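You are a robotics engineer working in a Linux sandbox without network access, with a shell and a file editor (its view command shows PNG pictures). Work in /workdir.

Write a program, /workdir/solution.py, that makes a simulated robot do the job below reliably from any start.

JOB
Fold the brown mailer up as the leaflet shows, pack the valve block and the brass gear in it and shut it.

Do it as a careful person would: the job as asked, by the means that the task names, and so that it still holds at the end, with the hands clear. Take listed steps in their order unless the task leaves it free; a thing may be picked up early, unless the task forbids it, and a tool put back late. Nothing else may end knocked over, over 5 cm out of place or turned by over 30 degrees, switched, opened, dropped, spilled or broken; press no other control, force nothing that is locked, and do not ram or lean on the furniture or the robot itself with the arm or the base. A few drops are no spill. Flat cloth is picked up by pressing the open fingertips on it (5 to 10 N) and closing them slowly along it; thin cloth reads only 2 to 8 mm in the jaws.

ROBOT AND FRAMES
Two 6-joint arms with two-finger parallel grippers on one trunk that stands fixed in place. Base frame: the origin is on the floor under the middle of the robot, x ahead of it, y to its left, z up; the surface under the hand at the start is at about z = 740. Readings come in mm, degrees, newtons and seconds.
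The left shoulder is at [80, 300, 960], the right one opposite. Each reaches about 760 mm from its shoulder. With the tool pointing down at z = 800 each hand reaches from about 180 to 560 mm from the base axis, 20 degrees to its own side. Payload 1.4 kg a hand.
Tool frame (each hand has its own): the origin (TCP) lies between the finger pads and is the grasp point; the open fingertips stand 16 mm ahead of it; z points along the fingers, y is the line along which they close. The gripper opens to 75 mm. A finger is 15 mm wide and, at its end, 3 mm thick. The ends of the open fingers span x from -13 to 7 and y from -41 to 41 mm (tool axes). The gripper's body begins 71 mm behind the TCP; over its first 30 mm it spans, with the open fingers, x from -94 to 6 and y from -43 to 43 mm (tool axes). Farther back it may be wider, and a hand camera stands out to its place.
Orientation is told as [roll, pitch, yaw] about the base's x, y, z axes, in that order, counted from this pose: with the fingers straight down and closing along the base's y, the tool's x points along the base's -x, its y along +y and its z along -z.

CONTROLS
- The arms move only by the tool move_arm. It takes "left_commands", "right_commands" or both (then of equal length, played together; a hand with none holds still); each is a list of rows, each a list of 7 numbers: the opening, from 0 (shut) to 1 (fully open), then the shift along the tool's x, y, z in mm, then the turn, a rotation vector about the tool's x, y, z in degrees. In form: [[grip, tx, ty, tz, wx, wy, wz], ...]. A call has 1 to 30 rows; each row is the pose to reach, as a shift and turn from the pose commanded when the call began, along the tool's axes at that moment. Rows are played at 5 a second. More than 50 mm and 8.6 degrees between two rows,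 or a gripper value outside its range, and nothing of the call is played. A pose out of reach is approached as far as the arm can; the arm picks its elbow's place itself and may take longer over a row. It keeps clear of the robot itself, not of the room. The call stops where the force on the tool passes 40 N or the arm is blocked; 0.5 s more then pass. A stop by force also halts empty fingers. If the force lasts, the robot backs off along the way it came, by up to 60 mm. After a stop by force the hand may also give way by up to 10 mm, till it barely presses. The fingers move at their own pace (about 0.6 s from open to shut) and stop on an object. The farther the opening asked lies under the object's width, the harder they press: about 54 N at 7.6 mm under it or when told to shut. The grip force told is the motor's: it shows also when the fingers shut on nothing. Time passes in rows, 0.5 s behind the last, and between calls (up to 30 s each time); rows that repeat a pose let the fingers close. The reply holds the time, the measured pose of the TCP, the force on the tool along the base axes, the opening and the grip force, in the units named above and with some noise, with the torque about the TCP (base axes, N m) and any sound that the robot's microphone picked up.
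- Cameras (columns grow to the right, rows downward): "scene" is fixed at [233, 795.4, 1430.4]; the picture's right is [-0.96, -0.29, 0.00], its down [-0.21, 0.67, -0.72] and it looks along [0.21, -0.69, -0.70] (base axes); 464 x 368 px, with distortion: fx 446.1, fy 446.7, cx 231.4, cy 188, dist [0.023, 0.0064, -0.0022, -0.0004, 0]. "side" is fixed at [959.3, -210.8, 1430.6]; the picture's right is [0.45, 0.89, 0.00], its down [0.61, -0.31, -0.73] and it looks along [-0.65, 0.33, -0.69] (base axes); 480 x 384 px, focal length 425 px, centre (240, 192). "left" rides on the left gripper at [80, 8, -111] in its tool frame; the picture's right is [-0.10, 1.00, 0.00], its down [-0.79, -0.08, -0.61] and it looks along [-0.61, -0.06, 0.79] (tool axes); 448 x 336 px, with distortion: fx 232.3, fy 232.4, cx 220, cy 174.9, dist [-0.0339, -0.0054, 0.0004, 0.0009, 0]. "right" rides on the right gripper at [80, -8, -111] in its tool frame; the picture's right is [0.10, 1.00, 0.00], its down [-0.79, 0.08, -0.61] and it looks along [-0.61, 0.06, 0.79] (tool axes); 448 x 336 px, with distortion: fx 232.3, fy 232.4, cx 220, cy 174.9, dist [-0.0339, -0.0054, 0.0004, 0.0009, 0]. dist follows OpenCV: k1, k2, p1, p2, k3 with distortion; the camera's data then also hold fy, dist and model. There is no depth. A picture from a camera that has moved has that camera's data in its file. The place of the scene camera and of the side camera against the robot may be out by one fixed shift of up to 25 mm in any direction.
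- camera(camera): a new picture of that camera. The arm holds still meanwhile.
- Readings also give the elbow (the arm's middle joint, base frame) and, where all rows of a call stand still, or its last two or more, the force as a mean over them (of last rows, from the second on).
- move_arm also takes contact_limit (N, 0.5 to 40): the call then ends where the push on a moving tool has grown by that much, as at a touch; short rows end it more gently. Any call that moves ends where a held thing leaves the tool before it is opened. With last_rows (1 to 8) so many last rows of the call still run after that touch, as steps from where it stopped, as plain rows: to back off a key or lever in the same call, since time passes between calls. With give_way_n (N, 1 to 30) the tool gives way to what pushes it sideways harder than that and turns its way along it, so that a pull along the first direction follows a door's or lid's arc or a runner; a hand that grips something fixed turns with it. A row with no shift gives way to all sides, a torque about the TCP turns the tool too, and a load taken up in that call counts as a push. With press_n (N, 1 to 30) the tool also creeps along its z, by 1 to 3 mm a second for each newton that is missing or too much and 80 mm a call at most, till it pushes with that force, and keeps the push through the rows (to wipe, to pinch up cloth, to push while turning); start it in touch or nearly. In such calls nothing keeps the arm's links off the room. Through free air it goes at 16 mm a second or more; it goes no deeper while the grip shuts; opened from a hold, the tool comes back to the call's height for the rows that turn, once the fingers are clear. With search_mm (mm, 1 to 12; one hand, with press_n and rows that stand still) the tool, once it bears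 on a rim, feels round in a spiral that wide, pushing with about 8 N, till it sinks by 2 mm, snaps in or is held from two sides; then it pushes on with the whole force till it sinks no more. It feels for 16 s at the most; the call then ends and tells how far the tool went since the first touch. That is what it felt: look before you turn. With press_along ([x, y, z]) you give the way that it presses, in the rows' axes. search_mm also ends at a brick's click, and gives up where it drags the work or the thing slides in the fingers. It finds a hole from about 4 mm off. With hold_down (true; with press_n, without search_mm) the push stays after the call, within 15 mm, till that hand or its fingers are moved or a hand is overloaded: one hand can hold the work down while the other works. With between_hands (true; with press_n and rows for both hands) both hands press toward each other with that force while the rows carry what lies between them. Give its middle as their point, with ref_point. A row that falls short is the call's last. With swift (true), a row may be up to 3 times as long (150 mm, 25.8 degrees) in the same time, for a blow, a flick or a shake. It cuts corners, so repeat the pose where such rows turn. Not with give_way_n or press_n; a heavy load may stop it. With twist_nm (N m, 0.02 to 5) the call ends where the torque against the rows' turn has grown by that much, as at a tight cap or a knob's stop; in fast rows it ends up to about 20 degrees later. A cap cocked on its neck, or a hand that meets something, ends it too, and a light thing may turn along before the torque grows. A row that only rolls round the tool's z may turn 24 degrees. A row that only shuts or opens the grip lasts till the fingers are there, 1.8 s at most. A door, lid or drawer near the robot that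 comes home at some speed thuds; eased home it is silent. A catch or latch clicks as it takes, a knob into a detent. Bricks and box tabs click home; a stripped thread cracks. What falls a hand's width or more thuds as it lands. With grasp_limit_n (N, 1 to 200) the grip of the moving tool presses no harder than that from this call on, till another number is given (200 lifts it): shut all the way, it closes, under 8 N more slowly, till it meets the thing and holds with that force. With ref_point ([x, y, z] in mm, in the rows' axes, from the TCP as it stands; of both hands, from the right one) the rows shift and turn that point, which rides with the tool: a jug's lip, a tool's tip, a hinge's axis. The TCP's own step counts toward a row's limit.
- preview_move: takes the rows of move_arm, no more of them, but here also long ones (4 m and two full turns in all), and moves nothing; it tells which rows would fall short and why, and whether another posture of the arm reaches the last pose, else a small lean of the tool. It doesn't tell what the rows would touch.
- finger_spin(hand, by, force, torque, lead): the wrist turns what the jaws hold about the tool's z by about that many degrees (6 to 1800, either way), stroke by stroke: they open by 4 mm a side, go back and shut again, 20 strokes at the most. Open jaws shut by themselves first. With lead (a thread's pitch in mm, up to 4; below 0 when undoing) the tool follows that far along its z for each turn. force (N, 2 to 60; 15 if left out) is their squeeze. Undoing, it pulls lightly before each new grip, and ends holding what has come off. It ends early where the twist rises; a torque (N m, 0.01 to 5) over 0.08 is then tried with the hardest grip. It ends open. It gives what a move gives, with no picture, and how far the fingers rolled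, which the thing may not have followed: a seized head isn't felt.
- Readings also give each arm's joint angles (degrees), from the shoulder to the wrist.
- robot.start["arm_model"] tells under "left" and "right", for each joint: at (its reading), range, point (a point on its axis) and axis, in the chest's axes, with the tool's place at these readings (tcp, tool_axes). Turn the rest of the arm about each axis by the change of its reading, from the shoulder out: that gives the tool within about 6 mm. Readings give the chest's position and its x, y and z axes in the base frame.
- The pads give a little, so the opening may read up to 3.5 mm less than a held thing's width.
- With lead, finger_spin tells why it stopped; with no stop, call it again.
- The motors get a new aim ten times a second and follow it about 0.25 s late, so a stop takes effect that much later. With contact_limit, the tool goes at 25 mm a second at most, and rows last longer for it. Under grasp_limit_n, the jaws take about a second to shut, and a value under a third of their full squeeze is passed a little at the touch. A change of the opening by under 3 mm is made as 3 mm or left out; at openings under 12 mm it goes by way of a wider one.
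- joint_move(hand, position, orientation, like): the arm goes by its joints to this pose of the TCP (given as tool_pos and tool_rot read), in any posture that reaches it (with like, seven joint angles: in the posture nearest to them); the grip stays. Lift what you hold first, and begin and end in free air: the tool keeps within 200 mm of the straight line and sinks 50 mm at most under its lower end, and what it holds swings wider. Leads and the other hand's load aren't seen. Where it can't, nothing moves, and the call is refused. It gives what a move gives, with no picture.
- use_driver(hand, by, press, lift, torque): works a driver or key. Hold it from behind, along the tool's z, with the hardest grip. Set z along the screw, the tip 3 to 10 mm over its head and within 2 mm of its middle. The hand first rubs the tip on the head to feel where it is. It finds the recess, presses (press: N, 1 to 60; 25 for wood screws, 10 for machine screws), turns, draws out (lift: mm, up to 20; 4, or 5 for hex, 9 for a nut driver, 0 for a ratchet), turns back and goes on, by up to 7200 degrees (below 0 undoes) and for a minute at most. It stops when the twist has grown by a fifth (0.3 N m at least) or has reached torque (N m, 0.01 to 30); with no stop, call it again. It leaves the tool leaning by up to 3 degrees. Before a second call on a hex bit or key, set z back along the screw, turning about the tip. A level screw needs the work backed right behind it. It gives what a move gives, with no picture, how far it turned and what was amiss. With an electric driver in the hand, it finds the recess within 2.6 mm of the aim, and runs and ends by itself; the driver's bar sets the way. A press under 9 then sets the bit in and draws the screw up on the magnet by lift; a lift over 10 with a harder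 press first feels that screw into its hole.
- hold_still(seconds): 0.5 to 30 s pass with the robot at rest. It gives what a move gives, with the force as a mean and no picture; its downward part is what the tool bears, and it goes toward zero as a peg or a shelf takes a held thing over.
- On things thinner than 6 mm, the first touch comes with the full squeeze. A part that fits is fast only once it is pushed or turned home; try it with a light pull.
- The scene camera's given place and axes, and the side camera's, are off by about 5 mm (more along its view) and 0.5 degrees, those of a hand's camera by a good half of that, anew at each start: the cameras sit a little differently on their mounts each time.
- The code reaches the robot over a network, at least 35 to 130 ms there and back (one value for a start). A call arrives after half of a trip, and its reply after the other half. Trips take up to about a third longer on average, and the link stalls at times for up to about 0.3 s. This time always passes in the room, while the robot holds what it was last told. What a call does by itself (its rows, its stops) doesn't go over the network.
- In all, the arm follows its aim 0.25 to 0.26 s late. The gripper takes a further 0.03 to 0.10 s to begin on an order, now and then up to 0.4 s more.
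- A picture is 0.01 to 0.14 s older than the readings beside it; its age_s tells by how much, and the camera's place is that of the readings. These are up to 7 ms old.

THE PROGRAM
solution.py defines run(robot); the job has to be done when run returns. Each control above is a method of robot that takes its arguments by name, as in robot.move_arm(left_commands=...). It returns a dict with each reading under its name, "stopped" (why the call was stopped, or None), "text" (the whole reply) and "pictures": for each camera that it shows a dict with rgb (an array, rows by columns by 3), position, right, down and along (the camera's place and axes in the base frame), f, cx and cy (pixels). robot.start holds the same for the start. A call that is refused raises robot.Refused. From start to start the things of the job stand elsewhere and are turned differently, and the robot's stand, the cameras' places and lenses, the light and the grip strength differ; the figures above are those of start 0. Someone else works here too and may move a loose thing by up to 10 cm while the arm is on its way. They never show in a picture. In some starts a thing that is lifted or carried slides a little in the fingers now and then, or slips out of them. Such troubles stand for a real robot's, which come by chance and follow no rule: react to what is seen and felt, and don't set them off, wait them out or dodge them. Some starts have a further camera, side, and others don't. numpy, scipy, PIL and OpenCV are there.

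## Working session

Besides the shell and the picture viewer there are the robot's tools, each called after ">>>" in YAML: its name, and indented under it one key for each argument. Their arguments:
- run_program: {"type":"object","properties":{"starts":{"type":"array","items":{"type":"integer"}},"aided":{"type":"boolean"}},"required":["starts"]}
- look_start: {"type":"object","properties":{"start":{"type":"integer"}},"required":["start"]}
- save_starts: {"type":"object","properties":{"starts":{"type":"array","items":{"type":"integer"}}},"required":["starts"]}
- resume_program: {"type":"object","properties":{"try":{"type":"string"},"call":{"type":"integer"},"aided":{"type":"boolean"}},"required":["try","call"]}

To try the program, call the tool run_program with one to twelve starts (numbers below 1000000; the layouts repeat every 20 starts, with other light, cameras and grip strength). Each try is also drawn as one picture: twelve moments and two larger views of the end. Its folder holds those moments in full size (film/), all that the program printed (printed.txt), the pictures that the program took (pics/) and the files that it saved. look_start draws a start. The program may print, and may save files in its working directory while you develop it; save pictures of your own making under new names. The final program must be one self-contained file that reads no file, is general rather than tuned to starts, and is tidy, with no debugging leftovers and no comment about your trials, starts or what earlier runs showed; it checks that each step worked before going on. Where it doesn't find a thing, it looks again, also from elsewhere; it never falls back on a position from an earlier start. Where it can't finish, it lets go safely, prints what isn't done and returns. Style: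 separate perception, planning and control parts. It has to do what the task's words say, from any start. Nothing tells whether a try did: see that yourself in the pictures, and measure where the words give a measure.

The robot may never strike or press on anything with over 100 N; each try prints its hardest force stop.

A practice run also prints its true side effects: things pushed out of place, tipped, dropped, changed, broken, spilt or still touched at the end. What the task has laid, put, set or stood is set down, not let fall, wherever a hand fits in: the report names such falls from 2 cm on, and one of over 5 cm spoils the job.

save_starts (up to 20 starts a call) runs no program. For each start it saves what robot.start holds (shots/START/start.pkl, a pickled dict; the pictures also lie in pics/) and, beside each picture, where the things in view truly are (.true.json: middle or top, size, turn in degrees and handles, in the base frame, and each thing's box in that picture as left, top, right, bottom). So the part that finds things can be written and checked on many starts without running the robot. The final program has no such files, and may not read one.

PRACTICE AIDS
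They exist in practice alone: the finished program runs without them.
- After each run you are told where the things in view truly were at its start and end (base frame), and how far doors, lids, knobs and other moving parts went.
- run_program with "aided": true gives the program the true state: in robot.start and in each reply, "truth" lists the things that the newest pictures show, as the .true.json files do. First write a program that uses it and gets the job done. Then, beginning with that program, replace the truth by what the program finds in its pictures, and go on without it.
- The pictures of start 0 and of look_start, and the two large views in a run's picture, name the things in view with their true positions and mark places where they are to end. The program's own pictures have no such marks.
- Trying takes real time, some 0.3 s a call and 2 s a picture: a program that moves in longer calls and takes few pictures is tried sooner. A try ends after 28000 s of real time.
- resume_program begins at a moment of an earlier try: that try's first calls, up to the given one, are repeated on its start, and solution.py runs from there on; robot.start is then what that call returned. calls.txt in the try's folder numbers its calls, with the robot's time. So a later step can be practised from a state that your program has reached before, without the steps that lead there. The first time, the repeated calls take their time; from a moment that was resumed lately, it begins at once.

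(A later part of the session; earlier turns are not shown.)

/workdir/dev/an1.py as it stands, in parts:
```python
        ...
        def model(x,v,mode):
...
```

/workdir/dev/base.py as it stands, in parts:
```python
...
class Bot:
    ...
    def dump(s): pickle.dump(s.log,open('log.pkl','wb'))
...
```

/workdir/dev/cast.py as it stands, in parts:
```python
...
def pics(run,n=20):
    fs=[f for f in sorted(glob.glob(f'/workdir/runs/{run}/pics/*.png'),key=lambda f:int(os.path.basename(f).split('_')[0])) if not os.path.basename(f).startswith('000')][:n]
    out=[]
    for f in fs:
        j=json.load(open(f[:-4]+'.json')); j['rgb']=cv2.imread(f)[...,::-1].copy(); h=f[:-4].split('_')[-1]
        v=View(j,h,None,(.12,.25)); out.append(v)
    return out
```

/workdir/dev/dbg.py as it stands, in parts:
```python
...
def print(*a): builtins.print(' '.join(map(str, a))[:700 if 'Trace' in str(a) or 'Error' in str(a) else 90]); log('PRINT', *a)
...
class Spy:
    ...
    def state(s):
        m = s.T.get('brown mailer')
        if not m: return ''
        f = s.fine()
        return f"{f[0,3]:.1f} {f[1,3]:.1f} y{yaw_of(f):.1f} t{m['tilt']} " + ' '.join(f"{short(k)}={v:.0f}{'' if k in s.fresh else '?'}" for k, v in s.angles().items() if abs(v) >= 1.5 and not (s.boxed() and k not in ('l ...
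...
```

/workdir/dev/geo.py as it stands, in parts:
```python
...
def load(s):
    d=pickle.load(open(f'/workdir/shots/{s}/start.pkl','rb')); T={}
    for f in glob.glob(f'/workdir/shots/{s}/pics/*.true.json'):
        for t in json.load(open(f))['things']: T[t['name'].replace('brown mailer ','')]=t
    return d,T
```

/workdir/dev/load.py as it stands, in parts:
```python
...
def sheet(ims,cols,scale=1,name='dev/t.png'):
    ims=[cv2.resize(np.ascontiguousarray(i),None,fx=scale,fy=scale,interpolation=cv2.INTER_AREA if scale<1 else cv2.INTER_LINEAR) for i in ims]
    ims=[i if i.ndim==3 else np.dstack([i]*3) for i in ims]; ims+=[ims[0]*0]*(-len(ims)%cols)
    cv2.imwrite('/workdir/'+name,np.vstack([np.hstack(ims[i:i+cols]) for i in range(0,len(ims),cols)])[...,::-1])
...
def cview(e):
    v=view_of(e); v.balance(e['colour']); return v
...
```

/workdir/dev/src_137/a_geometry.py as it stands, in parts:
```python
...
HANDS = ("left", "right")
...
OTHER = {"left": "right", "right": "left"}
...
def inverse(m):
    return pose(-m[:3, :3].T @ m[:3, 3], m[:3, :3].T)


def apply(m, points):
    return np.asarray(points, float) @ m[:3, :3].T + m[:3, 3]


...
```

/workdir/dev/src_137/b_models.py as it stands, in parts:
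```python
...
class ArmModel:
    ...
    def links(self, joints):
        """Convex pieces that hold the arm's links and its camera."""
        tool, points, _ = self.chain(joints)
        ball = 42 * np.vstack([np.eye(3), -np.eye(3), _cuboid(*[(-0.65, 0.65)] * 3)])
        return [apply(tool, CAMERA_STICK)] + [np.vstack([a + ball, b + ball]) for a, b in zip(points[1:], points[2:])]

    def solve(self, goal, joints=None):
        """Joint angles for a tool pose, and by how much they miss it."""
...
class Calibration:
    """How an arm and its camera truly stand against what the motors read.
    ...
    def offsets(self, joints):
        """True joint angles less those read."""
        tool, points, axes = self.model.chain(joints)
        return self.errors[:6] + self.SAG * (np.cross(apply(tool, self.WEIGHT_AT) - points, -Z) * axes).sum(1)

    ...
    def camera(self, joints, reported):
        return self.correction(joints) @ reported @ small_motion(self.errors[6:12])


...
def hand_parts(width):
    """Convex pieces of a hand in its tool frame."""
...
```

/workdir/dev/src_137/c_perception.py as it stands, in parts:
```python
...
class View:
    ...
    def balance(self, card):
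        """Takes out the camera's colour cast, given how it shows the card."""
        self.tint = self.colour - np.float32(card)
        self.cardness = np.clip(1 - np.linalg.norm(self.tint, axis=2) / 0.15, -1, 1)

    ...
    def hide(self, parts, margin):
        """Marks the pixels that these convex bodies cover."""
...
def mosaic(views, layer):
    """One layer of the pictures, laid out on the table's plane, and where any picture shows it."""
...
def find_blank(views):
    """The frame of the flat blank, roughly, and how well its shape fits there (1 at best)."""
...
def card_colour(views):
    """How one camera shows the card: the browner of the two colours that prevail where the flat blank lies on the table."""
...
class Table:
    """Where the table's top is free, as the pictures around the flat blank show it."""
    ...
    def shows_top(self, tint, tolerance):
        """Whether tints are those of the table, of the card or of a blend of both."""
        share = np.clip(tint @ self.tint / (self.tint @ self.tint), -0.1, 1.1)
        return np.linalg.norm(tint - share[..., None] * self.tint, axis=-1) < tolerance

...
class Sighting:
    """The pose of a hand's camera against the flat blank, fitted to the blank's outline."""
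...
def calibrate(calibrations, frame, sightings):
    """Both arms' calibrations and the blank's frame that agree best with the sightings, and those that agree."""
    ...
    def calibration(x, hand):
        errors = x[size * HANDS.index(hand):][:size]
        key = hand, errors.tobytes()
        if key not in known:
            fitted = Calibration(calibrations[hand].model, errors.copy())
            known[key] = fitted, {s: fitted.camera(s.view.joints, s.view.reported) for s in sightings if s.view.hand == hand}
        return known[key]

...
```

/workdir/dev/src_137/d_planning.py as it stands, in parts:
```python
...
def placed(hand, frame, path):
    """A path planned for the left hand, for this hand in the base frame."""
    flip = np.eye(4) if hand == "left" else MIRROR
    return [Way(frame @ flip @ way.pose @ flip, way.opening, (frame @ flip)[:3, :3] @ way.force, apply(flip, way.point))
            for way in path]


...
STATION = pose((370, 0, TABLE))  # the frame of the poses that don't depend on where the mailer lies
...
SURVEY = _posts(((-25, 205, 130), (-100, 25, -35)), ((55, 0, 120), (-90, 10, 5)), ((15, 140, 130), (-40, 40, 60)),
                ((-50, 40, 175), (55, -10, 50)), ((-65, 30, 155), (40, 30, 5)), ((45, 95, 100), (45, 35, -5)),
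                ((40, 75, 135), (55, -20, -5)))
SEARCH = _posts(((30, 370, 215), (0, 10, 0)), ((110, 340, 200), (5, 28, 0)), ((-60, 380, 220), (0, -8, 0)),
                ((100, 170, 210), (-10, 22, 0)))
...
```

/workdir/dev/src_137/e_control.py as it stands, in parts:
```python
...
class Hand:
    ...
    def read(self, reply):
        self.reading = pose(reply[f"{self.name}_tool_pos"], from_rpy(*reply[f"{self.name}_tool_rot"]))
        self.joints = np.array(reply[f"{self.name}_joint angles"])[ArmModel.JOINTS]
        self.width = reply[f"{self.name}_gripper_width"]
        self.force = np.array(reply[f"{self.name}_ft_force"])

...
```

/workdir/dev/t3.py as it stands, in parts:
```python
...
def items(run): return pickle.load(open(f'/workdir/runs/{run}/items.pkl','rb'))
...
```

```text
truly, at the end (base frame, mm): brown mailer middle [245.0, 15.0, 742.0], turned -89.0 degrees; valve block middle [429.0, 396.0, 748.0], turned 0.0 degrees; brown mailer inside top [249.0, 15.0, 743.0], turned -89.0 degrees; brass gear middle [427.0, -392.0, 748.0], turned -19.0 degrees; brown mailer left inner wall middle [243.0, 214.0, 742.0], turned to 0.0 degrees (shut 90.0, open 0.0); brown mailer right inner wall middle [248.0, -185.0, 742.0], turned to -0.0 degrees (shut 90.0, open 0.0); brown mailer left wall top middle [243.0, 179.0, 742.0], turned to 0.0 degrees (shut 90.0, open 0.0); brown mailer right wall top middle [247.0, -150.0, 742.0], turned to -0.0 degrees (shut 90.0, open 0.0); brown mailer left back ear middle [331.0, 136.0, 742.0], turned to 0.0 degrees (shut 90.0, open 0.0); brown mailer left outer wall middle [244.0, 145.0, 742.0], turned to 0.4 degrees (shut 90.0, open 0.0); brown mailer right outer wall middle [247.0, -115.0, 742.0], turned to 0.2 degrees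 (shut 90.0, open 0.0); brown mailer right back ear middle [334.0, -104.0, 742.0], turned to 0.1 degrees (shut 90.0, open 0.0); brown mailer left lid wing middle [419.0, 127.0, 742.0], turned to 0.3 degrees (shut 90.0, open 0.0); brown mailer left front ear middle [157.0, 134.0, 742.0], turned to -0.0 degrees (shut 90.0, open 0.0); brown mailer right lid wing middle [422.0, -94.0, 742.0], turned to 0.5 degrees (shut 90.0, open 0.0); brown mailer right front ear middle [160.0, -106.0, 742.0], turned to 0.3 degrees (shut 90.0, open 0.0)
truly, parts that move: brown mailer left inner wall turns from 90 (shut) to 0 (open) degrees: 0 at the start, 0 to 0 on the way, 0 at the end; brown mailer left wall top turns from 90 (shut) to 0 (open) degrees: 0 at the start, 0 to 0 on the way, 0 at the end; brown mailer left back ear turns from 90 (shut) to 0 (open) degrees: 0 at the start, 0 to 0 on the way, 0 at the end; brown mailer left lid wing turns from 90 (shut) to 0 (open) degrees: 0 at the start, 0 to 0.3 on the way, 0.3 at the end; brown mailer left outer wall turns from 90 (shut) to 0 (open) degrees: -0 at the start, -0 to 0.4 on the way, 0.4 at the end; brown mailer right inner wall turns from 90 (shut) to 0 (open) degrees: 0 at the start, 0 to 0 on the way, -0 at the end; brown mailer right front ear turns from 90 (shut) to 0 (open) degrees: -0 at the start, -0 to 0.3 on the way, 0.3 at the end; brown mailer right wall top turns from 90 (shut) to 0 (open) degrees: 0 at the start, 0 to 0 on the way, -0 at the end
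raising the back wall: there is no room for the hand
raising the back wall: there is no room for the hand
raising the back wall: there is no room for the hand
raising the back wall: there is no room for the hand
raising the back wall: there is no room for the hand
raising the back wall: there is no room for the hand
raising the back wall: there is no room for the hand
raising the back wall: there is no room for the hand
raising the back wall: there is no room for the hand
raising the back wall: there is no room for the hand
STOPPED 2 raising the back wall
245.4 14.5 y0.8 t0

start 114: the program ran to its end; ended at 1181 s after 581 calls; force stops 0; side effects: none; picture: runs/137_start114/film.png
truly, at the start (base frame, mm): brown mailer middle [300.0, 126.0, 741.0], turned -103.0 degrees; valve block middle [460.0, 272.0, 748.0], turned 169.0 degrees; brown mailer inside top [304.0, 125.0, 743.0], turned -103.0 degrees; brass gear middle [510.0, -121.0, 748.0], turned -79.0 degrees; brown mailer left wall top middle [337.0, 287.0, 741.0], turned to 0.0 degrees (shut 90.0, open 0.0); brown mailer left inner wall middle [344.0, 320.0, 741.0], turned to 0.0 degrees (shut 90.0, open 0.0); brown mailer left outer wall middle [329.0, 253.0, 741.0], turned to -0.0 degrees (shut 90.0, open 0.0); brown mailer left back ear middle [411.0, 224.0, 741.0], turned to 0.0 degrees (shut 90.0, open 0.0); brown mailer left front ear middle [242.0, 262.0, 741.0], turned to -0.0 degrees (shut 90.0, open 0.0); brown mailer left lid wing middle [495.0, 195.0, 741.0], turned to 0.0 degrees (shut 90.0, open 0.0); brown mailer back wall middle [386.0, 107.0, 741.0], turned to -0.0 degrees (shut 90.0, open 0.0); brown mailer front wall middle [215.0, 146.0, 741.0], turned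 to 0.0 degrees (shut 90.0, open 0.0); brown mailer lid middle [470.0, 88.0, 741.0], turned to -0.0 degrees (shut 90.0, open 0.0); brown mailer tuck flap middle [551.0, 69.0, 741.0], turned to -0.0 degrees (shut 90.0, open 0.0); brown mailer right back ear middle [358.0, -10.0, 741.0], turned to 0.0 degrees (shut 90.0, open 0.0); brown mailer right outer wall middle [272.0, -1.0, 741.0], turned to -0.0 degrees (shut 90.0, open 0.0)
truly, at the end (base frame, mm): brown mailer middle [367.0, -6.0, 741.0], turned -86.0 degrees; valve block middle [363.0, 29.0, 751.0], turned -176.0 degrees; brown mailer inside top [371.0, -6.0, 743.0], turned -86.0 degrees; brass gear middle [368.0, -36.0, 751.0], turned -105.0 degrees; brown mailer right wall top middle [374.0, -101.0, 804.0], turned to 91.2 degrees (shut 90.0, open 0.0); brown mailer left wall top middle [360.0, 89.0, 805.0], turned to 90.0 degrees (shut 90.0, open 0.0); brown mailer right outer wall middle [374.0, -104.0, 773.0], turned to 89.6 degrees (shut 90.0, open 0.0); brown mailer left outer wall middle [360.0, 92.0, 773.0], turned to 89.6 degrees (shut 90.0, open 0.0); brown mailer left front ear middle [328.0, 87.0, 772.0], turned to 89.5 degrees (shut 90.0, open 0.0); brown mailer right inner wall middle [374.0, -97.0, 773.0], turned to 88.1 degrees (shut 90.0, open 0.0); brown mailer right lid wing middle [374.0, -93.0, 779.0], turned to 89.8 degrees (shut 90.0, open 0.0); brown mailer left inner wall middle [360.0, 85.0, 774.0], turned to 89.3 degrees (shut 90.0, open 0.0); brown mailer left lid wing middle [361.0, 81.0, 779.0], turned to 89.6 degrees (shut 90.0, open 0.0); brown mailer left back ear middle [391.0, 91.0, 771.0], turned to 89.5 degrees (shut 90.0, open 0.0); brown mailer right back ear middle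 [405.0, -99.0, 771.0], turned to 89.5 degrees (shut 90.0, open 0.0); brown mailer lid middle [367.0, -6.0, 802.0], turned to 91.2 degrees (shut 90.0, open 0.0)
truly, parts that move: brown mailer left wall top turns from 90 (shut) to 0 (open) degrees: 0 at the start, -0.1 to 96.1 on the way, 90 at the end; brown mailer left inner wall turns from 90 (shut) to 0 (open) degrees: 0 at the start, 0 to 106.5 on the way, 89.3 at the end; brown mailer left outer wall turns from 90 (shut) to 0 (open) degrees: -0 at the start, -0 to 90.4 on the way, 89.6 at the end; brown mailer left back ear turns from 90 (shut) to 0 (open) degrees: 0 at the start, 0 to 162.2 on the way, 89.5 at the end; brown mailer left front ear turns from 90 (shut) to 0 (open) degrees: -0 at the start, -68.9 to 172 on the way, 89.5 at the end; brown mailer left lid wing turns from 90 (shut) to 0 (open) degrees: 0 at the start, 0 to 171.6 on the way, 89.6 at the end; brown mailer back wall turns from 90 (shut) to 0 (open) degrees: -0 at the start, -0 to 91.6 on the way, 91.2 at the end; brown mailer front wall turns from 90 (shut) to 0 (open) degrees: 0 at the start, 0 to 158.5 on the way, 89.2 at the end
367.0 -6.0 y4.1 t0 L=91 T=88?

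start 116: the program ran to its end; ended at 1246 s after 635 calls; force stops 0; side effects: none; picture: runs/137_start116/film.png
truly, at the start (base frame, mm): brown mailer middle [248.0, -48.0, 741.0], turned -125.0 degrees; valve block middle [316.0, 233.0, 748.0], turned 52.0 degrees; brown mailer inside top [251.0, -50.0, 743.0], turned -125.0 degrees; brass gear middle [354.0, -356.0, 748.0], turned -133.0 degrees; brown mailer left wall top middle [344.0, 86.0, 741.0], turned to 0.0 degrees (shut 90.0, open 0.0); brown mailer left outer wall middle [323.0, 58.0, 741.0], turned to -0.0 degrees (shut 90.0, open 0.0); brown mailer left inner wall middle [363.0, 114.0, 741.0], turned to 0.0 degrees (shut 90.0, open 0.0); brown mailer left front ear middle [247.0, 100.0, 741.0], turned to -0.0 degrees (shut 90.0, open 0.0); brown mailer right lid wing middle [326.0, -239.0, 741.0], turned to 0.0 degrees (shut 90.0, open 0.0); brown mailer left back ear middle [388.0, -1.0, 741.0], turned to 0.0 degrees (shut 90.0, open 0.0); brown mailer tuck flap middle [457.0, -197.0, 741.0], turned to -0.0 degrees (shut 90.0, open 0.0); brown mailer lid middle [390.0, -149.0, 741.0], turned to -0.0 degrees (shut 90.0, open 0.0); brown mailer right back ear middle [249.0, -196.0, 741.0], turned to 0.0 degrees (shut 90.0, open 0.0); brown mailer front wall middle [176.0, 3.0, 741.0], turned to 0.0 degrees (shut 90.0, open 0.0); brown mailer back wall middle [320.0, -99.0, 741.0], turned to -0.0 degrees (shut 90.0, open 0.0); brown mailer left lid wing middle [454.0, -60.0, 741.0], turned to 0.0 degrees (shut 90.0, open 0.0)
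truly, at the end (base frame, mm): brown mailer middle [374.0, 3.0, 741.0], turned -88.0 degrees; valve block middle [372.0, 36.0, 751.0], turned 2.0 degrees; brown mailer inside top [378.0, 3.0, 743.0], turned -88.0 degrees; brass gear middle [373.0, -31.0, 751.0], turned 169.0 degrees; brown mailer left wall top middle [370.0, 98.0, 805.0], turned to 89.5 degrees (shut 90.0, open 0.0); brown mailer right wall top middle [378.0, -92.0, 804.0], turned to 90.6 degrees (shut 90.0, open 0.0); brown mailer left front ear middle [338.0, 97.0, 772.0], turned to 89.5 degrees (shut 90.0, open 0.0); brown mailer left outer wall middle [370.0, 102.0, 773.0], turned to 89.6 degrees (shut 90.0, open 0.0); brown mailer right front ear middle [346.0, -93.0, 772.0], turned to 89.5 degrees (shut 90.0, open 0.0); brown mailer left inner wall middle [370.0, 94.0, 774.0], turned to 89.8 degrees (shut 90.0, open 0.0); brown mailer left lid wing middle [371.0, 90.0, 779.0], turned to 91.1 degrees (shut 90.0, open 0.0); brown mailer right outer wall middle [378.0, -95.0, 773.0], turned to 89.6 degrees (shut 90.0, open 0.0); brown mailer left back ear middle [401.0, 99.0, 771.0], turned to 89.5 degrees (shut 90.0, open 0.0); brown mailer right inner wall middle [378.0, -88.0, 773.0], turned to 88.7 degrees (shut 90.0, open 0.0); brown mailer right lid wing middle [378.0, -84.0, 779.0], turned to 89.5 degrees (shut 90.0, open 0.0); brown mailer right back ear middle [409.0, -91.0, 771.0], turned to 89.5 degrees (shut 90.0, open 0.0)
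truly, parts that move: brown mailer left wall top turns from 90 (shut) to 0 (open) degrees: 0 at the start, 0 to 96.6 on the way, 89.5 at the end; brown mailer left outer wall turns from 90 (shut) to 0 (open) degrees: -0 at the start, -4.8 to 90.4 on the way, 89.6 at the end; brown mailer left inner wall turns from 90 (shut) to 0 (open) degrees: 0 at the start, 0 to 110.8 on the way, 89.8 at the end; brown mailer left front ear turns from 90 (shut) to 0 (open) degrees: -0 at the start, -68.7 to 172 on the way, 89.5 at the end; brown mailer right lid wing turns from 90 (shut) to 0 (open) degrees: 0 at the start, 0 to 172 on the way, 89.5 at the end; brown mailer left back ear turns from 90 (shut) to 0 (open) degrees: 0 at the start, 0 to 158.3 on the way, 89.5 at the end; brown mailer tuck flap turns from 90 (shut) to 0 (open) degrees: -0 at the start, -0.8 to 141.5 on the way, 88.5 at the end; brown mailer lid turns from 90 (shut) to 0 (open) degrees: -0 at the start, -1.5 to 91.2 on the way, 91.1 at the end
packing the valve block: the valve block has been moved
373.8 3.2 y2.4 t0 L=91? T=88?

start 119: the program ran to its end; ended at 1130 s after 561 calls; force stops 0; side effects: none; picture: runs/137_start119/film.png
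truly, at the start (base frame, mm): brown mailer middle [403.0, 180.0, 741.0], turned -122.0 degrees; valve block middle [593.0, 418.0, 748.0], turned -155.0 degrees; brown mailer inside top [407.0, 178.0, 743.0], turned -122.0 degrees; brass gear middle [548.0, -106.0, 748.0], turned -42.0 degrees; brown mailer front wall middle [329.0, 227.0, 741.0], turned to 0.0 degrees (shut 90.0, open 0.0); brown mailer left front ear middle [393.0, 328.0, 741.0], turned to -0.0 degrees (shut 90.0, open 0.0); brown mailer right front ear middle [266.0, 124.0, 741.0], turned to -0.0 degrees (shut 90.0, open 0.0); brown mailer left outer wall middle [472.0, 291.0, 741.0], turned to -0.0 degrees (shut 90.0, open 0.0); brown mailer left wall top middle [490.0, 321.0, 741.0], turned to 0.0 degrees (shut 90.0, open 0.0); brown mailer right outer wall middle [335.0, 70.0, 741.0], turned to -0.0 degrees (shut 90.0, open 0.0); brown mailer left inner wall middle [508.0, 350.0, 741.0], turned to 0.0 degrees (shut 90.0, open 0.0); brown mailer right wall top middle [316.0, 40.0, 741.0], turned to 0.0 degrees (shut 90.0, open 0.0); brown mailer back wall middle [478.0, 134.0, 741.0], turned to -0.0 degrees (shut 90.0, open 0.0); brown mailer left back ear middle [540.0, 237.0, 741.0], turned to 0.0 degrees (shut 90.0, open 0.0); brown mailer right inner wall middle [298.0, 11.0, 741.0], turned to 0.0 degrees (shut 90.0, open 0.0); brown mailer right back ear middle [414.0, 33.0, 741.0], turned to 0.0 degrees (shut 90.0, open 0.0)
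truly, at the end (base frame, mm): brown mailer middle [378.0, -2.0, 741.0], turned -90.0 degrees; valve block middle [378.0, 33.0, 751.0], turned -180.0 degrees; brown mailer inside top [382.0, -2.0, 743.0], turned -90.0 degrees; brown mailer right wall top middle [379.0, -98.0, 804.0], turned to 90.9 degrees (shut 90.0, open 0.0); brown mailer left wall top middle [378.0, 93.0, 804.0], turned to 90.5 degrees (shut 90.0, open 0.0); brown mailer right front ear middle [347.0, -98.0, 772.0], turned to 89.5 degrees (shut 90.0, open 0.0); brown mailer right outer wall middle [379.0, -101.0, 773.0], turned to 89.6 degrees (shut 90.0, open 0.0); brown mailer left front ear middle [346.0, 93.0, 772.0], turned to 89.5 degrees (shut 90.0, open 0.0); brown mailer right lid wing middle [379.0, -90.0, 779.0], turned to 89.1 degrees (shut 90.0, open 0.0); brown mailer right inner wall middle [379.0, -94.0, 773.0], turned to 88.5 degrees (shut 90.0, open 0.0); brown mailer left outer wall middle [378.0, 96.0, 773.0], turned to 89.6 degrees (shut 90.0, open 0.0); brown mailer left lid wing middle [379.0, 85.0, 779.0], turned to 89.0 degrees (shut 90.0, open 0.0); brown mailer left inner wall middle [378.0, 89.0, 773.0], turned to 88.8 degrees (shut 90.0, open 0.0); brown mailer right back ear middle [409.0, -97.0, 771.0], turned to 89.5 degrees (shut 90.0, open 0.0); brown mailer left back ear middle [409.0, 93.0, 771.0], turned to 89.5 degrees (shut 90.0, open 0.0); brown mailer lid middle [379.0, -2.0, 802.0], turned to 91.1 degrees (shut 90.0, open 0.0)
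truly, parts that move: brown mailer front wall turns from 90 (shut) to 0 (open) degrees: 0 at the start, 0 to 158.3 on the way, 89.2 at the end; brown mailer left front ear turns from 90 (shut) to 0 (open) degrees: -0 at the start, -68.2 to 172 on the way, 89.5 at the end; brown mailer right front ear turns from 90 (shut) to 0 (open) degrees: -0 at the start, -68.2 to 172 on the way, 89.5 at the end; brown mailer left outer wall turns from 90 (shut) to 0 (open) degrees: -0 at the start, -0 to 90.4 on the way, 89.6 at the end; brown mailer left wall top turns from 90 (shut) to 0 (open) degrees: 0 at the start, 0 to 97.3 on the way, 90.5 at the end; brown mailer right outer wall turns from 90 (shut) to 0 (open) degrees: -0 at the start, -0 to 90.4 on the way, 89.6 at the end; brown mailer left inner wall turns from 90 (shut) to 0 (open) degrees: 0 at the start, 0 to 107.5 on the way, 88.8 at the end; brown mailer right wall top turns from 90 (shut) to 0 (open) degrees: 0 at the start, 0 to 97 on the way, 90.9 at the end
setting the brass gear aside: the brass gear has been moved
378.4 -2.2 y0.2 t0 L=91 T=88?
```

```bash
cd /workdir; dev/lg.sh 137_start113 0 3 | cut -c1-170 | head -14; dev/lg.sh 137_start108 3 4 | grep -v PRINT | cut -c1-190 | head -24; cat dev/load.py; grep -n "^class Table" -A52 src/c_perception.py
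```

```text
=== 0 finding the mailer call 0 t=0
survey err [-0.1  0.4 -0.2] 124.0 552.0 (-566.0, 622.0)
=== 1 making room call 43 t=66
=== 2 back wall call 83 t=117
#97 t=143 SEE0 245.4 14.5 y0.8 t0  | err [-0.5  0.1 -0.1]  0.62 1s 
PRINT raising the back wall: there is no room for the hand
#107 t=155 SEE1 245.4 14.5 y0.8 t0  | err [-0.6  0.2 -0.2]  0.64 0s 
PRINT raising the back wall: there is no room for the hand
#117 t=166 SEE2 245.4 14.5 y0.8 t0  | err [-0.3  0.1 -0.2]  0.64 0s 
PRINT raising the back wall: there is no room for the hand
#127 t=178 SEE3 245.4 14.5 y0.8 t0  | err [-0.1  0.4 -0.2]  0.62 0s 
PRINT raising the back wall: there is no room for the hand
#137 t=190 SEE4 245.4 14.5 y0.8 t0  | err [-0.4  0.3 -0.2]  0.66 0s 
PRINT raising the back wall: there is no room for the hand
=== 3 front wall call 171 t=283
#185 t=308 SEE5 361.0 -1.0 y-0.6 t0 B=40? | err [-0.6  0.3 -0.2] B:34/40 0.56 1s 
  #191 EXTRA act:2079>lift_edge:1561 {'left hand': 'row 3 (row 3: the arm would meet the other arm; short by 5.0 mm and 3.0 degrees)'} None
#211 t=357 SEE6 358.6 0.2 y-0.8 t0 F=3? B=35? | err [-1.8  0.3 -0.3]  0.53 6s 
  #217 EXTRA act:2079>lift_edge:1561 {'left hand': 'row 3 (row 3: the arm would meet the other arm; short by 5.0 mm and 2.0 degrees)'} None
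#237 t=406 SEE7 357.4 0.6 y-0.8 t0 F=7? B=35? | err [-2.   0.4 -0.2]  0.56 6s 
  #243 EXTRA act:2079>lift_edge:1561 {'left hand': 'row 3 (row 3: the arm would meet the other arm; short by 4.0 mm and 2.0 degrees)'} None
#263 t=454 SEE8 356.6 0.4 y-0.8 t0 F=10? B=35? | err [-1.8  0.1 -0.3]  0.55 6s 
  #269 EXTRA act:2079>lift_edge:1561 {'left hand': 'row 3 (row 3: the arm would meet the other arm; short by 5.0 mm and 2.0 degrees)'} None
#289 t=502 SEE9 355.4 0.0 y-0.9 t0 F=11? B=35? | err [-1.9  0.6 -0.2]  0.56 6s 
  #295 EXTRA act:2079>lift_edge:1561 {'left hand': 'row 3 (row 3: the arm would meet the other arm; short by 5.0 mm and 2.0 degrees)'} None
#315 t=549 SEE10 354.4 0.2 y-0.9 t0 F=12? B=36? | err [-1.8  0.4 -0.3]  0.54 5s 
  #321 EXTRA act:2079>lift_edge:1561 {'left hand': 'row 3 (row 3: the arm would meet the other arm; short by 6.0 mm and 3.0 degrees)'} None
#341 t=598 SEE11 353.8 0.8 y-1.1 t0 F=13? B=36? | err [-1.9 -0.3 -0.2]  0.57 6s 
  #347 EXTRA act:2079>lift_edge:1561 {'left hand': 'row 3 (row 3: the arm would meet the other arm; short by 6.0 mm and 3.0 degrees)'} None
#367 t=646 SEE12 352.4 1.0 y-0.9 t0 F=14? B=36? | err [-1.6  0.2 -0.3] F:25/14 0.53 6s 
#388 t=684 SEE13 352.2 1.2 y-1.1 t0 F=89 B=36 | err [-1.2  2.2 -0.1]  0.61 4s 
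=== 4 back wall upright call 391 t=689
exec(open('/workdir/dev/chk.py').read())
def entries(run): return pickle.load(open(f'/workdir/runs/{run}/views.pkl','rb'))
def view_of(e):
    v=View({**e['picture'],'rgb':cv2.imdecode(e['picture']['rgb'],1)},e['hand'],e['joints'],(.12,.25)); v.pose=e['pose']; v.hidden=cv2.imdecode(e['hidden'],0); return v
def sheet(ims,cols,scale=1,name='dev/t.png'):
    ims=[cv2.resize(np.ascontiguousarray(i),None,fx=scale,fy=scale,interpolation=cv2.INTER_AREA if scale<1 else cv2.INTER_LINEAR) for i in ims]
    ims=[i if i.ndim==3 else np.dstack([i]*3) for i in ims]; ims+=[ims[0]*0]*(-len(ims)%cols)
    cv2.imwrite('/workdir/'+name,np.vstack([np.hstack(ims[i:i+cols]) for i in range(0,len(ims),cols)])[...,::-1])
RUNS=[f'078_start{k}' for k in (0,3,7,9,11,12,13,16,18,19)]

class _U(pickle.Unpickler):
    def find_class(s, m, n): return globals()[n] if m == 'sol' else super().find_class(m, n)
def state(run,k): return _U(open(f'/workdir/runs/{run}/s{k}.pkl','rb')).load()
def cases(run): return pickle.load(open(f'/workdir/runs/{run}/cases.pkl','rb'))
def cview(e):
    v=view_of(e); v.balance(e['colour']); return v
def table_of(d):
    t=Table.__new__(Table); vars(t).update(d); return t
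209:class Table:
210-    """Where the table's top is free, as the pictures around the flat blank show it."""
211-
212-    def __init__(self, views, frame):
213-        tint, seen = mosaic(views, "tint")
214-        card = (panel_at(apply(inverse(frame), GROUND)) >= 0).astype(np.uint8)
215-        ring = cv2.dilate(card, np.ones((21, 21), np.uint8)) > cv2.dilate(card, np.ones((7, 7), np.uint8))
216-        self.tint = np.median(tint[ring & seen], 0)
217-        top = cv2.medianBlur((self.shows_top(tint, 0.06) & seen).astype(np.uint8), 5)
218-        x, y = GROUND[:, 0, 0], GROUND[0, :, 1]
219-        middle = np.searchsorted(x, frame[0, 3])
220-        self.near = float(np.median(x[middle - np.argmin(top[middle::-1, np.abs(y) < 400], 0)])) + CELL
221-        far = x[middle + np.argmin(top[middle:, np.abs(y) < 150], 0)] - CELL / 2
222-        self.far = float(max(np.percentile(far, 25), GROUND[card > 0, 0].max()))
223-        wide = top[(x > self.near + 20) & (x < self.far - 20)].mean(0) > 0.3
224-        self.sides = float(y[wide].min()), float(y[wide].max())
225-
226-    def shows_top(self, tint, tolerance):
227-        """Whether tints are those of the table, of the card or of a blend of both."""
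228-        share = np.clip(tint @ self.tint / (self.tint @ self.tint), -0.1, 1.1)
229-        return np.linalg.norm(tint - share[..., None] * self.tint, axis=-1) < tolerance
230-
231-    def bears(self, point, margin):
232-        return point[0] > self.near + margin and self.sides[0] + margin < point[1] < self.sides[1] - margin
233-
234-
235-def _coloured(view, item, least):
236-    return (cv2.GaussianBlur(view.tint, (0, 0), 0.7) @ np.float32(item.hue) > least) & (view.hidden == 0)
237-
238-
239-def share_in_box(view, item, frame):
240-    """How much of an item's top a view from above shows between the walls of the box."""
241-    spots = np.stack(np.meshgrid(np.arange(-54, 55), np.arange(-88, 89), [CARD + ITEM_HEIGHT]), -1)[:, :, 0]
242-    shown, seen = view.sample(_coloured(view, item, 1.8).astype(np.uint8), view.project(apply(frame, spots))[0])
243-    top = cv2.contourArea(cv2.convexHull(item.corners[:, :2].astype(np.float32)))
244-    return cv2.medianBlur(shown * seen, 5).sum() / top
245-
246-
247-def _patches(view, item, table):
248-    """Hulls of the patches of an item's colour on the table, with none, some or all of the glare beside them."""
249-    coloured, bright, hulls = _coloured(view, item, 1), view.rgb[..., :2].min(2), {}
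250-    for glare in (255, 240, 210, 180):
251-        glaring = (bright > glare) & (view.cardness < 0.3) & (view.hidden == 0)
252-        count, labels = cv2.connectedComponents(cv2.morphologyEx((coloured | glaring).astype(np.uint8), cv2.MORPH_CLOSE, np.ones((3, 3))))
253-        for label in np.flatnonzero(np.bincount(labels[coloured], minlength=count)[1:] > 25) + 1:
254-            patch = (labels == label).astype(np.uint8)
255-            hull = cv2.convexHull(cv2.findNonZero(patch)).astype(np.float32)
256-            spots = view.on_level(hull, TABLE + ITEM_HEIGHT / 2)
257-            if not np.isfinite(spots).all() or np.ptp(spots, axis=0).max() > 4 * item.radius or cv2.contourArea(hull) < 20:
258-                continue
259-            around = (cv2.dilate(patch, np.ones((15, 15))) > cv2.dilate(patch, np.ones((7, 7)))) & (view.hidden == 0)
260-            if table.shows_top(view.tint[around], 0.1).sum() > 0.6 * around.sum() and table.bears(spots.mean(0), 5):
261-                hulls[hull.tobytes()] = hull
```

```bash
cd /workdir && ls runs/137_start113 runs/137_start113/pics | head -40 | tr '\n' ' '; grep -n "^def mosaic" -A18 src/c_perception.py; grep -n "^GROUND\|^CELL" src/*.py; grep -h "survey err" runs/1[0-3]*/log.txt | wc -l; for f in runs/1[0-3]*/log.txt; do s=${f%/log.txt}; s=${s##*start}; grep -h "survey err" $f | sed "s/.*\] /$((s%20)) /"; done | sort -n | awk '{a[$1]=a[$1]" "$2"/"$3} END{for(k in a) print k, a[k]}' | sort -n | sed 's/\.0//g'
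```

```text
runs/137_start113: calls.txt cases.pkl film film.png items.pkl log.txt pics printed.txt s1.pkl s2.pkl solution.py trace.txt  runs/137_start113/pics: 000_left.json 000_left.png 000_right.json 000_right.png 000_scene.json 000_scene.png 000_side.json 000_side.png 003_left.json 003_left.png 004_right.json 004_right.png 007_left.json 007_left.png 008_right.json 008_right.png 010_left.json 010_left.png 011_right.json 011_right.png 015_left.json 015_left.png 018_left.json 018_left.png 020_left.json 171:def mosaic(views, layer):
172-    """One layer of the pictures, laid out on the table's plane, and where any picture shows it."""
173-    total, weights = 0, np.zeros(GROUND.shape[:2] + (1,))
174-    for view in views:
175-        pixels, depth = view.project(GROUND)
176-        values, seen = view.sample(getattr(view, layer), pixels)
177-        steepness = unit(view.pose[:3, 3] - GROUND)[..., 2]
178-        weight = (seen * (depth > 30) * (steepness > 0.25) * steepness ** 4)[..., None]
179-        total, weights = total + weight * values.reshape(*weight.shape[:2], -1), weights + weight
180-    return (total / (weights + 1e-9)).astype(np.float32), weights[..., 0] > 0
181-
182-
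183-def find_blank(views):
184-    """The frame of the flat blank, roughly, and how well its shape fits there (1 at best)."""
185-    ground = mosaic(views, "cardness")[0][..., 0]
186-    half = int(340 / CELL)
187-    around = np.stack(np.meshgrid(*[np.arange(-half, half + 1) * CELL] * 2, [0], indexing="ij"), -1)[:, :, 0]
188-    best = (-1, None)
189-    for yaw in range(-180, 180, 3):
src/c_perception.py:167:CELL = 4.0
src/c_perception.py:168:GROUND = np.stack(np.meshgrid(np.arange(-200, 900, CELL), np.arange(-650, 650, CELL), [TABLE], indexing="ij"), -1)[:, :, 0]
46
0  224/632 224/690
1  176/654 176/658
2  176/654 176/658 176/658
3  128/590 128/598
4  128/630 128/810 128/810
5  224/690 224/694
6  176/642 176/646
7  176/654 176/654
8  128/594 128/594 128/598
9  128/598 128/598 128/598 128/602
10  224/698
11  176/642 176/642
12  272/750 272/750 272/750 276/750
13  124/552 128/598
14  172/592 176/646
15  224/664
16  124/602 124/606
17  224/690
18  276/746 276/746 276/754
19  272/680 272/751 276/754
```

```bash
cd /workdir && grep -n "items.pkl" -B8 dev/dbg.py | cut -c1-260; for f in runs/1[0-3]*/log.txt; do grep -H "survey err" $f | grep " \(632\|630\|810\|552\|592\|680\)\.[0-9]* (" | sed 's/log.txt.*\]//'; done; cat dev/chk.py | head -5
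```

```text
156-        go(job, FIRST, LAST); job.free_hands()
157-    except (Unfinished, Trouble) as t:
158-        print('STOPPED', job.step, t); job.back_off()
159-    truth(job); print(job.body.robot.state())
160-def run(robot):
161-    try: main(robot)
162-    except Exception: print(traceback.format_exc()[-700:])
163-    finally:
164:        pickle.dump(CASES, open('cases.pkl', 'wb')); pickle.dump(ITEMLOG, open('items.pkl', 'wb')); open('trace.txt', 'w').write('\n'.join(TRACE) + '\n'); open('log.txt', 'w').write('\n'.join(TEXT) + '\n')
runs/100_start0/ 224.0 632.0 (-466.0, 646.0)
runs/100_start19/ 272.0 680.0 (-466.0, 646.0)
runs/100_start4/ 128.0 630.0 (-466.0, 646.0)
runs/126_start84/ 128.0 810.0 (-466.0, 646.0)
runs/137_start104/ 128.0 810.0 (-466.0, 646.0)
runs/137_start113/ 124.0 552.0 (-566.0, 622.0)
runs/137_start114/ 172.0 592.0 (-518.0, 646.0)
import sys,glob,pickle
sys.path.insert(0,'/workdir/dev')
for f in sorted(glob.glob('/workdir/src/[a-z]_*.py')): exec(open(f).read())
from scipy.spatial import ConvexHull
np.set_printoptions(precision=1,suppress=True,linewidth=220)
```

```bash
cd /workdir && grep -n "ITEMLOG" dev/dbg.py | head -3 | cut -c1-300; cat > dev/tb.py <<'EOF'
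exec(open('/workdir/dev/load.py').read())
def survey_of(run):
    log = pickle.load(open(f'/workdir/runs/{run}/items.pkl','rb'))
    e = log[0]
    return [cview(v) for v in e['views']], state(run,1)['job'].mailer.frame
if __name__ == '__main__':
    ims=[]
    for run in sys.argv[1:]:
        views, frame = survey_of(run); t = Table(views, frame); print(run, len(views), t.near, t.far, t.sides, np.round(t.tint*100))
        tint, seen = mosaic(views, 'tint'); rgb = mosaic(views,'rgb')[0].astype(np.uint8)
        top = cv2.medianBlur((t.shows_top(tint, 0.06) & seen).astype(np.uint8), 5)
        ims += [rgb[50:][::-1,::-1], (top*255)[50:][::-1,::-1]]
    sheet(ims, 2, 1.4)
EOF
python3 dev/tb.py 137_start113 137_start114 137_start104
```

```text
27:TEXT, CASES, ITEMLOG = [], [], []
123:    if len(views) == 1: ITEMLOG.append(dict(n=spy.n, item=item.name, view=packed(job, views[0]), true=t, table=vars(job.body.table)))
129:    ITEMLOG.append(dict(n=spy.n, item='box', view=packed(job, view), true={k: spy.T.get(k) for k in ('valve block', 'brass gear')}, frame=spy.fine(), angles=spy.angles(), table=vars(job.body.table)))Traceback (most recent call last):
  File "/workdir/dev/tb.py", line 9, in <module>
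    views, frame = survey_of(run); t = Table(views, frame); print(run, len(views), t.near, t.far, t.sides, np.round(t.tint*100))
                   ~~~~~~~~~^^^^^
  File "/workdir/dev/tb.py", line 5, in survey_of
    return [cview(v) for v in e['views']], state(run,1)['job'].mailer.frame
                              ~^^^^^^^^^
KeyError: 'views'
```

View /workdir/dev/t.png

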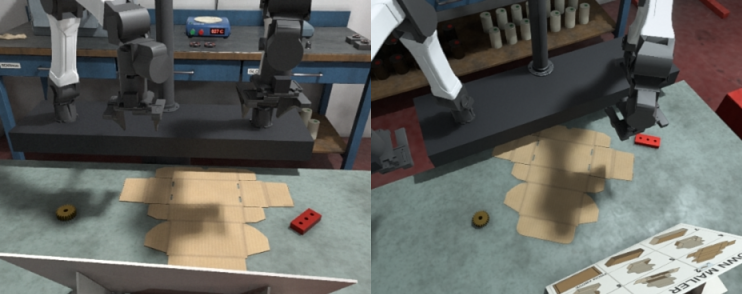

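```bash
cd /workdir && cat dev/cast.py | head -24 | cut -c1-240; cat runs/137_start113/pics/003_left.json | head -c 500; grep -n "^class View" -A48 src/c_perception.py | cut -c1-170
```

```text
exec(open('/workdir/dev/load.py').read())
import json,os,time
np.set_printoptions(precision=2,suppress=True,linewidth=220)
def pics(run,n=20):
    fs=[f for f in sorted(glob.glob(f'/workdir/runs/{run}/pics/*.png'),key=lambda f:int(os.path.basename(f).split('_')[0])) if not os.path.basename(f).startswith('000')][:n]
    out=[]
    for f in fs:
        j=json.load(open(f[:-4]+'.json')); j['rgb']=cv2.imread(f)[...,::-1].copy(); h=f[:-4].split('_')[-1]
        v=View(j,h,None,(.12,.25)); out.append(v)
    return out
{"position": [306.1, 270.4, 1059.1], "right": [0.5256, 0.8505, 0.0166], "down": [0.5957, -0.3819, 0.7066], "along": [0.6073, -0.3615, -0.7075], "f": 232.3, "cx": 220.0, "cy": 174.9, "fy": 232.4, "dist": [-0.0339, -0.0054, 0.0004, 0.0009, 0], "model": "radial", "age_s": 0.034}6:class View:
7-    """A picture, where its camera stood, and which of its pixels the robot hides.
8-
9-    Colours are the logarithms of red over green and of green over blue; tints are counted from the card's colour.
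10-    """
11-
12-    def __init__(self, picture, hand, joints, card):
13-        self.hand, self.joints = hand, joints
14-        self.rgb = picture["rgb"]
15-        axes = np.c_[picture["right"], picture["down"], picture["along"]]
16-        self.reported = self.pose = pose(picture["position"], nearest_rotation(axes))
17-        self.focal = np.array([picture["f"], picture.get("fy", picture["f"])])
18-        self.centre = np.array([picture["cx"], picture["cy"]])
19-        self.dist = np.array(picture.get("dist", np.zeros(5)), float)
20-        logs = np.log(self.rgb.astype(np.float32) + 6)
21-        self.light, self.colour = logs.mean(2), -np.diff(logs, axis=2)
22-        self.hidden = np.zeros(self.light.shape, np.uint8)
23-        self.balance(card)
24-
25-    def balance(self, card):
26-        """Takes out the camera's colour cast, given how it shows the card."""
27-        self.tint = self.colour - np.float32(card)
28-        self.cardness = np.clip(1 - np.linalg.norm(self.tint, axis=2) / 0.15, -1, 1)
29-
30-    def project(self, points, at=None):
31-        """Pixels and depths of points of the base frame."""
32-        local = apply(inverse(self.pose if at is None else at), points)
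33-        depth = local[..., 2]
34-        x, y = np.moveaxis(local[..., :2] / np.maximum(depth, 1.0)[..., None], -1, 0)
35-        k1, k2, p1, p2, k3 = self.dist
36-        r = np.minimum(x * x + y * y, 2.5)
37-        gain = 1 + r * (k1 + r * (k2 + r * k3))
38-        bent = np.stack([x * gain + 2 * p1 * x * y + p2 * (r + 2 * x * x),
39-                         y * gain + 2 * p2 * x * y + p1 * (r + 2 * y * y)], -1)
40-        return bent * self.focal + self.centre, depth
41-
42-    def on_level(self, pixels, height):
43-        """The points at a height that these pixels show; NaN where they look too high."""
44-        lens = np.array([[self.focal[0], 0, self.centre[0]], [0, self.focal[1], self.centre[1]], [0, 0, 1]])
45-        flat = cv2.undistortPoints(np.reshape(pixels, (-1, 1, 2)).astype(float), lens, self.dist)[:, 0]
46-        rays = unit(np.c_[flat, np.ones(len(flat))] @ self.pose[:3, :3].T)
47-        return self.pose[:3, 3] + rays * (height - self.pose[2, 3]) / np.where(rays[:, 2:] < -0.2, rays[:, 2:], np.nan)
48-
49-    def hide(self, parts, margin):
50-        """Marks the pixels that these convex bodies cover."""
51-        covered = np.zeros_like(self.hidden)
52-        for part in parts:
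53-            pixels, depth = self.project(part)
54-            if (depth > 5).sum() >= 3:
```

```bash
cd /workdir && cat > dev/tb.py <<'EOF'
exec(open('/workdir/dev/cast.py').read())
def survey_of(run):
    """Survey views of a debug run, rebuilt from its pictures."""
    job = state(run, 1)['job']; views = pics(run, 20); body = job.body
    posts = [(w, w) for w in LOOKOUTS + SEARCH[:1] for _ in (0, 1)] + [(w, REST) for w in SURVEY] * 2
    for v, (own, other) in zip(views, posts):
        for h, w in ((v.hand, own), (OTHER[v.hand], other)):
            H = body[h]; p = placed(h, STATION, [w])[0].pose
            j = H.model.solve(inverse(H.calibration.base) @ p, H.model.middle)[0]; j = j - H.calibration.offsets(j)
            if h == v.hand: v.joints = j; v.pose = H.calibration.camera(j, v.reported)
            parts = [apply(p, part) for part in hand_parts(0)]
            v.hide(parts[:-1] if h == v.hand else parts + H.model.links(j), 6)
    for h in HANDS:
        c = card_colour([v for v in views if v.hand == h])
        for v in views:
            if v.hand == h: v.balance(c)
    return views, job.mailer.frame
if __name__ == '__main__':
    ims=[]
    for run in sys.argv[1:]:
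        views, frame = survey_of(run); t = Table(views, frame); print(run, len(views), t.near, t.far, t.sides, np.round(t.tint*100))
        tint, seen = mosaic(views, 'tint'); rgb = mosaic(views,'rgb')[0].astype(np.uint8)
        top = cv2.medianBlur((t.shows_top(tint, 0.06) & seen).astype(np.uint8), 5)
        ims += [rgb[50:][::-1,::-1], (top*255)[50:][::-1,::-1]]
    sheet(ims, 2, 1.3)
EOF
python3 dev/tb.py 137_start113 137_start114 137_start104
```

```text
137_start113 20 124.0 552.0 (-566.0, 622.0) [-22. -20.]
137_start114 20 172.0 592.0 (-518.0, 646.0) [-23. -20.]
137_start104 20 128.0 770.0 (-466.0, 646.0) [-23. -21.]
```

View /workdir/dev/t.png

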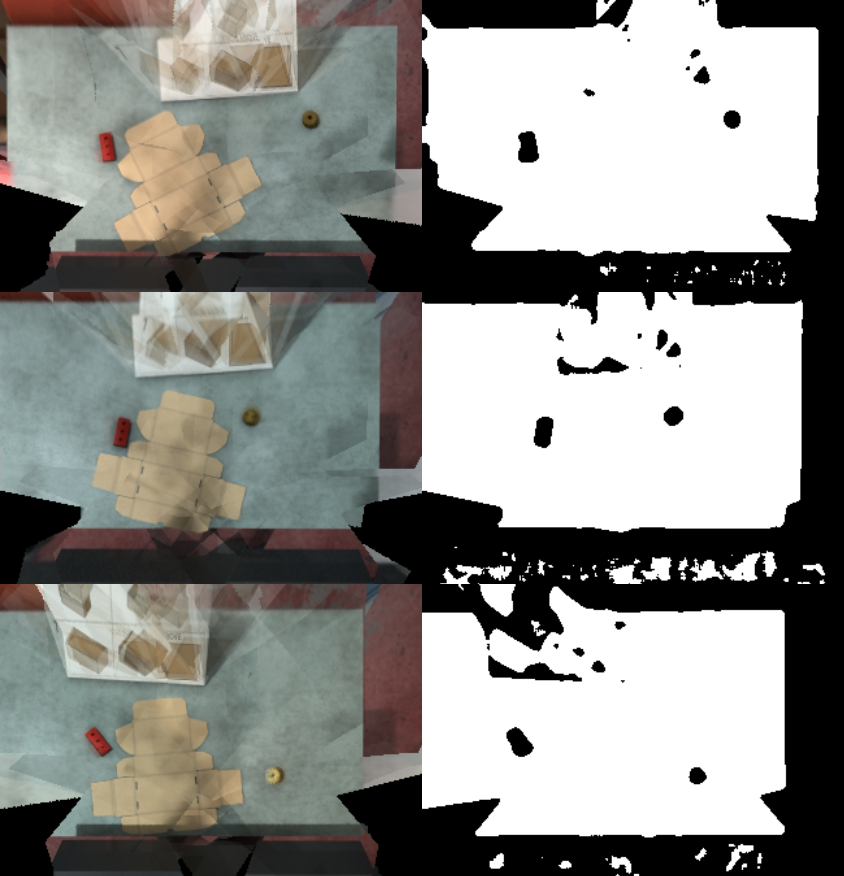

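```bash
cd /workdir && cat > dev/tb2.py <<'EOF'
__name__='x'
exec(open('/workdir/dev/tb.py').read())
out={}
for d in sorted(glob.glob('/workdir/runs/*_start*/s1.pkl')):
    run=d.split('/')[-2]
    if int(run[:3])<85: continue
    try:
        views, frame = survey_of(run)
        if len(views)<20: continue
        tint, seen = mosaic(views,'tint'); out[run]=dict(tint=tint, seen=seen, light=mosaic(views,'light')[0][...,0], rgb=mosaic(views,'rgb')[0].astype(np.uint8), frame=frame)
    except Exception as e: print(run, repr(e)[:60])
pickle.dump(out, open('/workdir/dev/mosaics.pkl','wb')); print(len(out))
EOF
time python3 dev/tb2.py | tail -5
```

```text
101_start33 TypeError("object of type 'int' has no len()")
101_start34 TypeError("object of type 'int' has no len()")
101_start36 TypeError("object of type 'int' has no len()")
101_start39 TypeError("object of type 'int' has no len()")
28
real	0m24.116s
user	0m22.927s
sys	0m0.540s
```

```bash
cd /workdir && cat > dev/tb3.py <<'EOF'
__name__='x'
exec(open('/workdir/dev/tb.py').read())
body = state('137_start113', 1)['job'].body
def fresh(run):
    views = pics(run, 20)
    posts = [(w, w) for w in LOOKOUTS + SEARCH[:1] for _ in (0, 1)] + [(w, REST) for w in SURVEY] * 2
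    for v, (own, other) in zip(views, posts):
        for h, w in ((v.hand, own), (OTHER[v.hand], other)):
            H = body[h]; p = placed(h, STATION, [w])[0].pose; j = H.model.solve(p, H.model.middle)[0]
            if h == v.hand:
                v.joints = j; assert np.linalg.norm(apply(p, (80, 0, -111)) - v.reported[:3, 3]) < 45
            parts = [apply(p, part) for part in hand_parts(0)]
            v.hide(parts[:-1] if h == v.hand else parts + H.model.links(j), 6)
    for h in HANDS:
        c = card_colour([v for v in views if v.hand == h])
        for v in views:
            if v.hand == h: v.balance(c)
    frame, fit = find_blank(views)
    s = [s for s in (Sighting(v, frame) for v in views) if s.good]
    cal, frame, s = calibrate({h: Calibration(body[h].model) for h in HANDS}, frame, s)
    for v in views: v.pose = cal[v.hand].camera(v.joints, v.reported)
    return views, frame
out={}
runs=[d.split('/')[-1] for k in ('091','100','101','103','113') for d in sorted(glob.glob(f'/workdir/runs/{k}_start*'))]
for run in runs[int(sys.argv[1])::2]:
    try:
        views, frame = fresh(run)
        tint, seen = mosaic(views,'tint'); out[run]=dict(tint=tint, seen=seen, light=mosaic(views,'light')[0][...,0], rgb=mosaic(views,'rgb')[0].astype(np.uint8), frame=frame)
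    except Exception as e: print(run, repr(e)[:60])
pickle.dump(out, open(f'/workdir/dev/mosaics{sys.argv[1]}.pkl','wb')); print(len(out))
EOF
export OMP_NUM_THREADS=1 OPENBLAS_NUM_THREADS=1; (python3 dev/tb3.py 0 | tail -3) & (python3 dev/tb3.py 1 | tail -3); wait
```

```text
101_start34 TypeError("object of type 'int' has no len()")
101_start39 TypeError("object of type 'int' has no len()")
10
101_start33 TypeError("object of type 'int' has no len()")
101_start36 TypeError("object of type 'int' has no len()")
10
```

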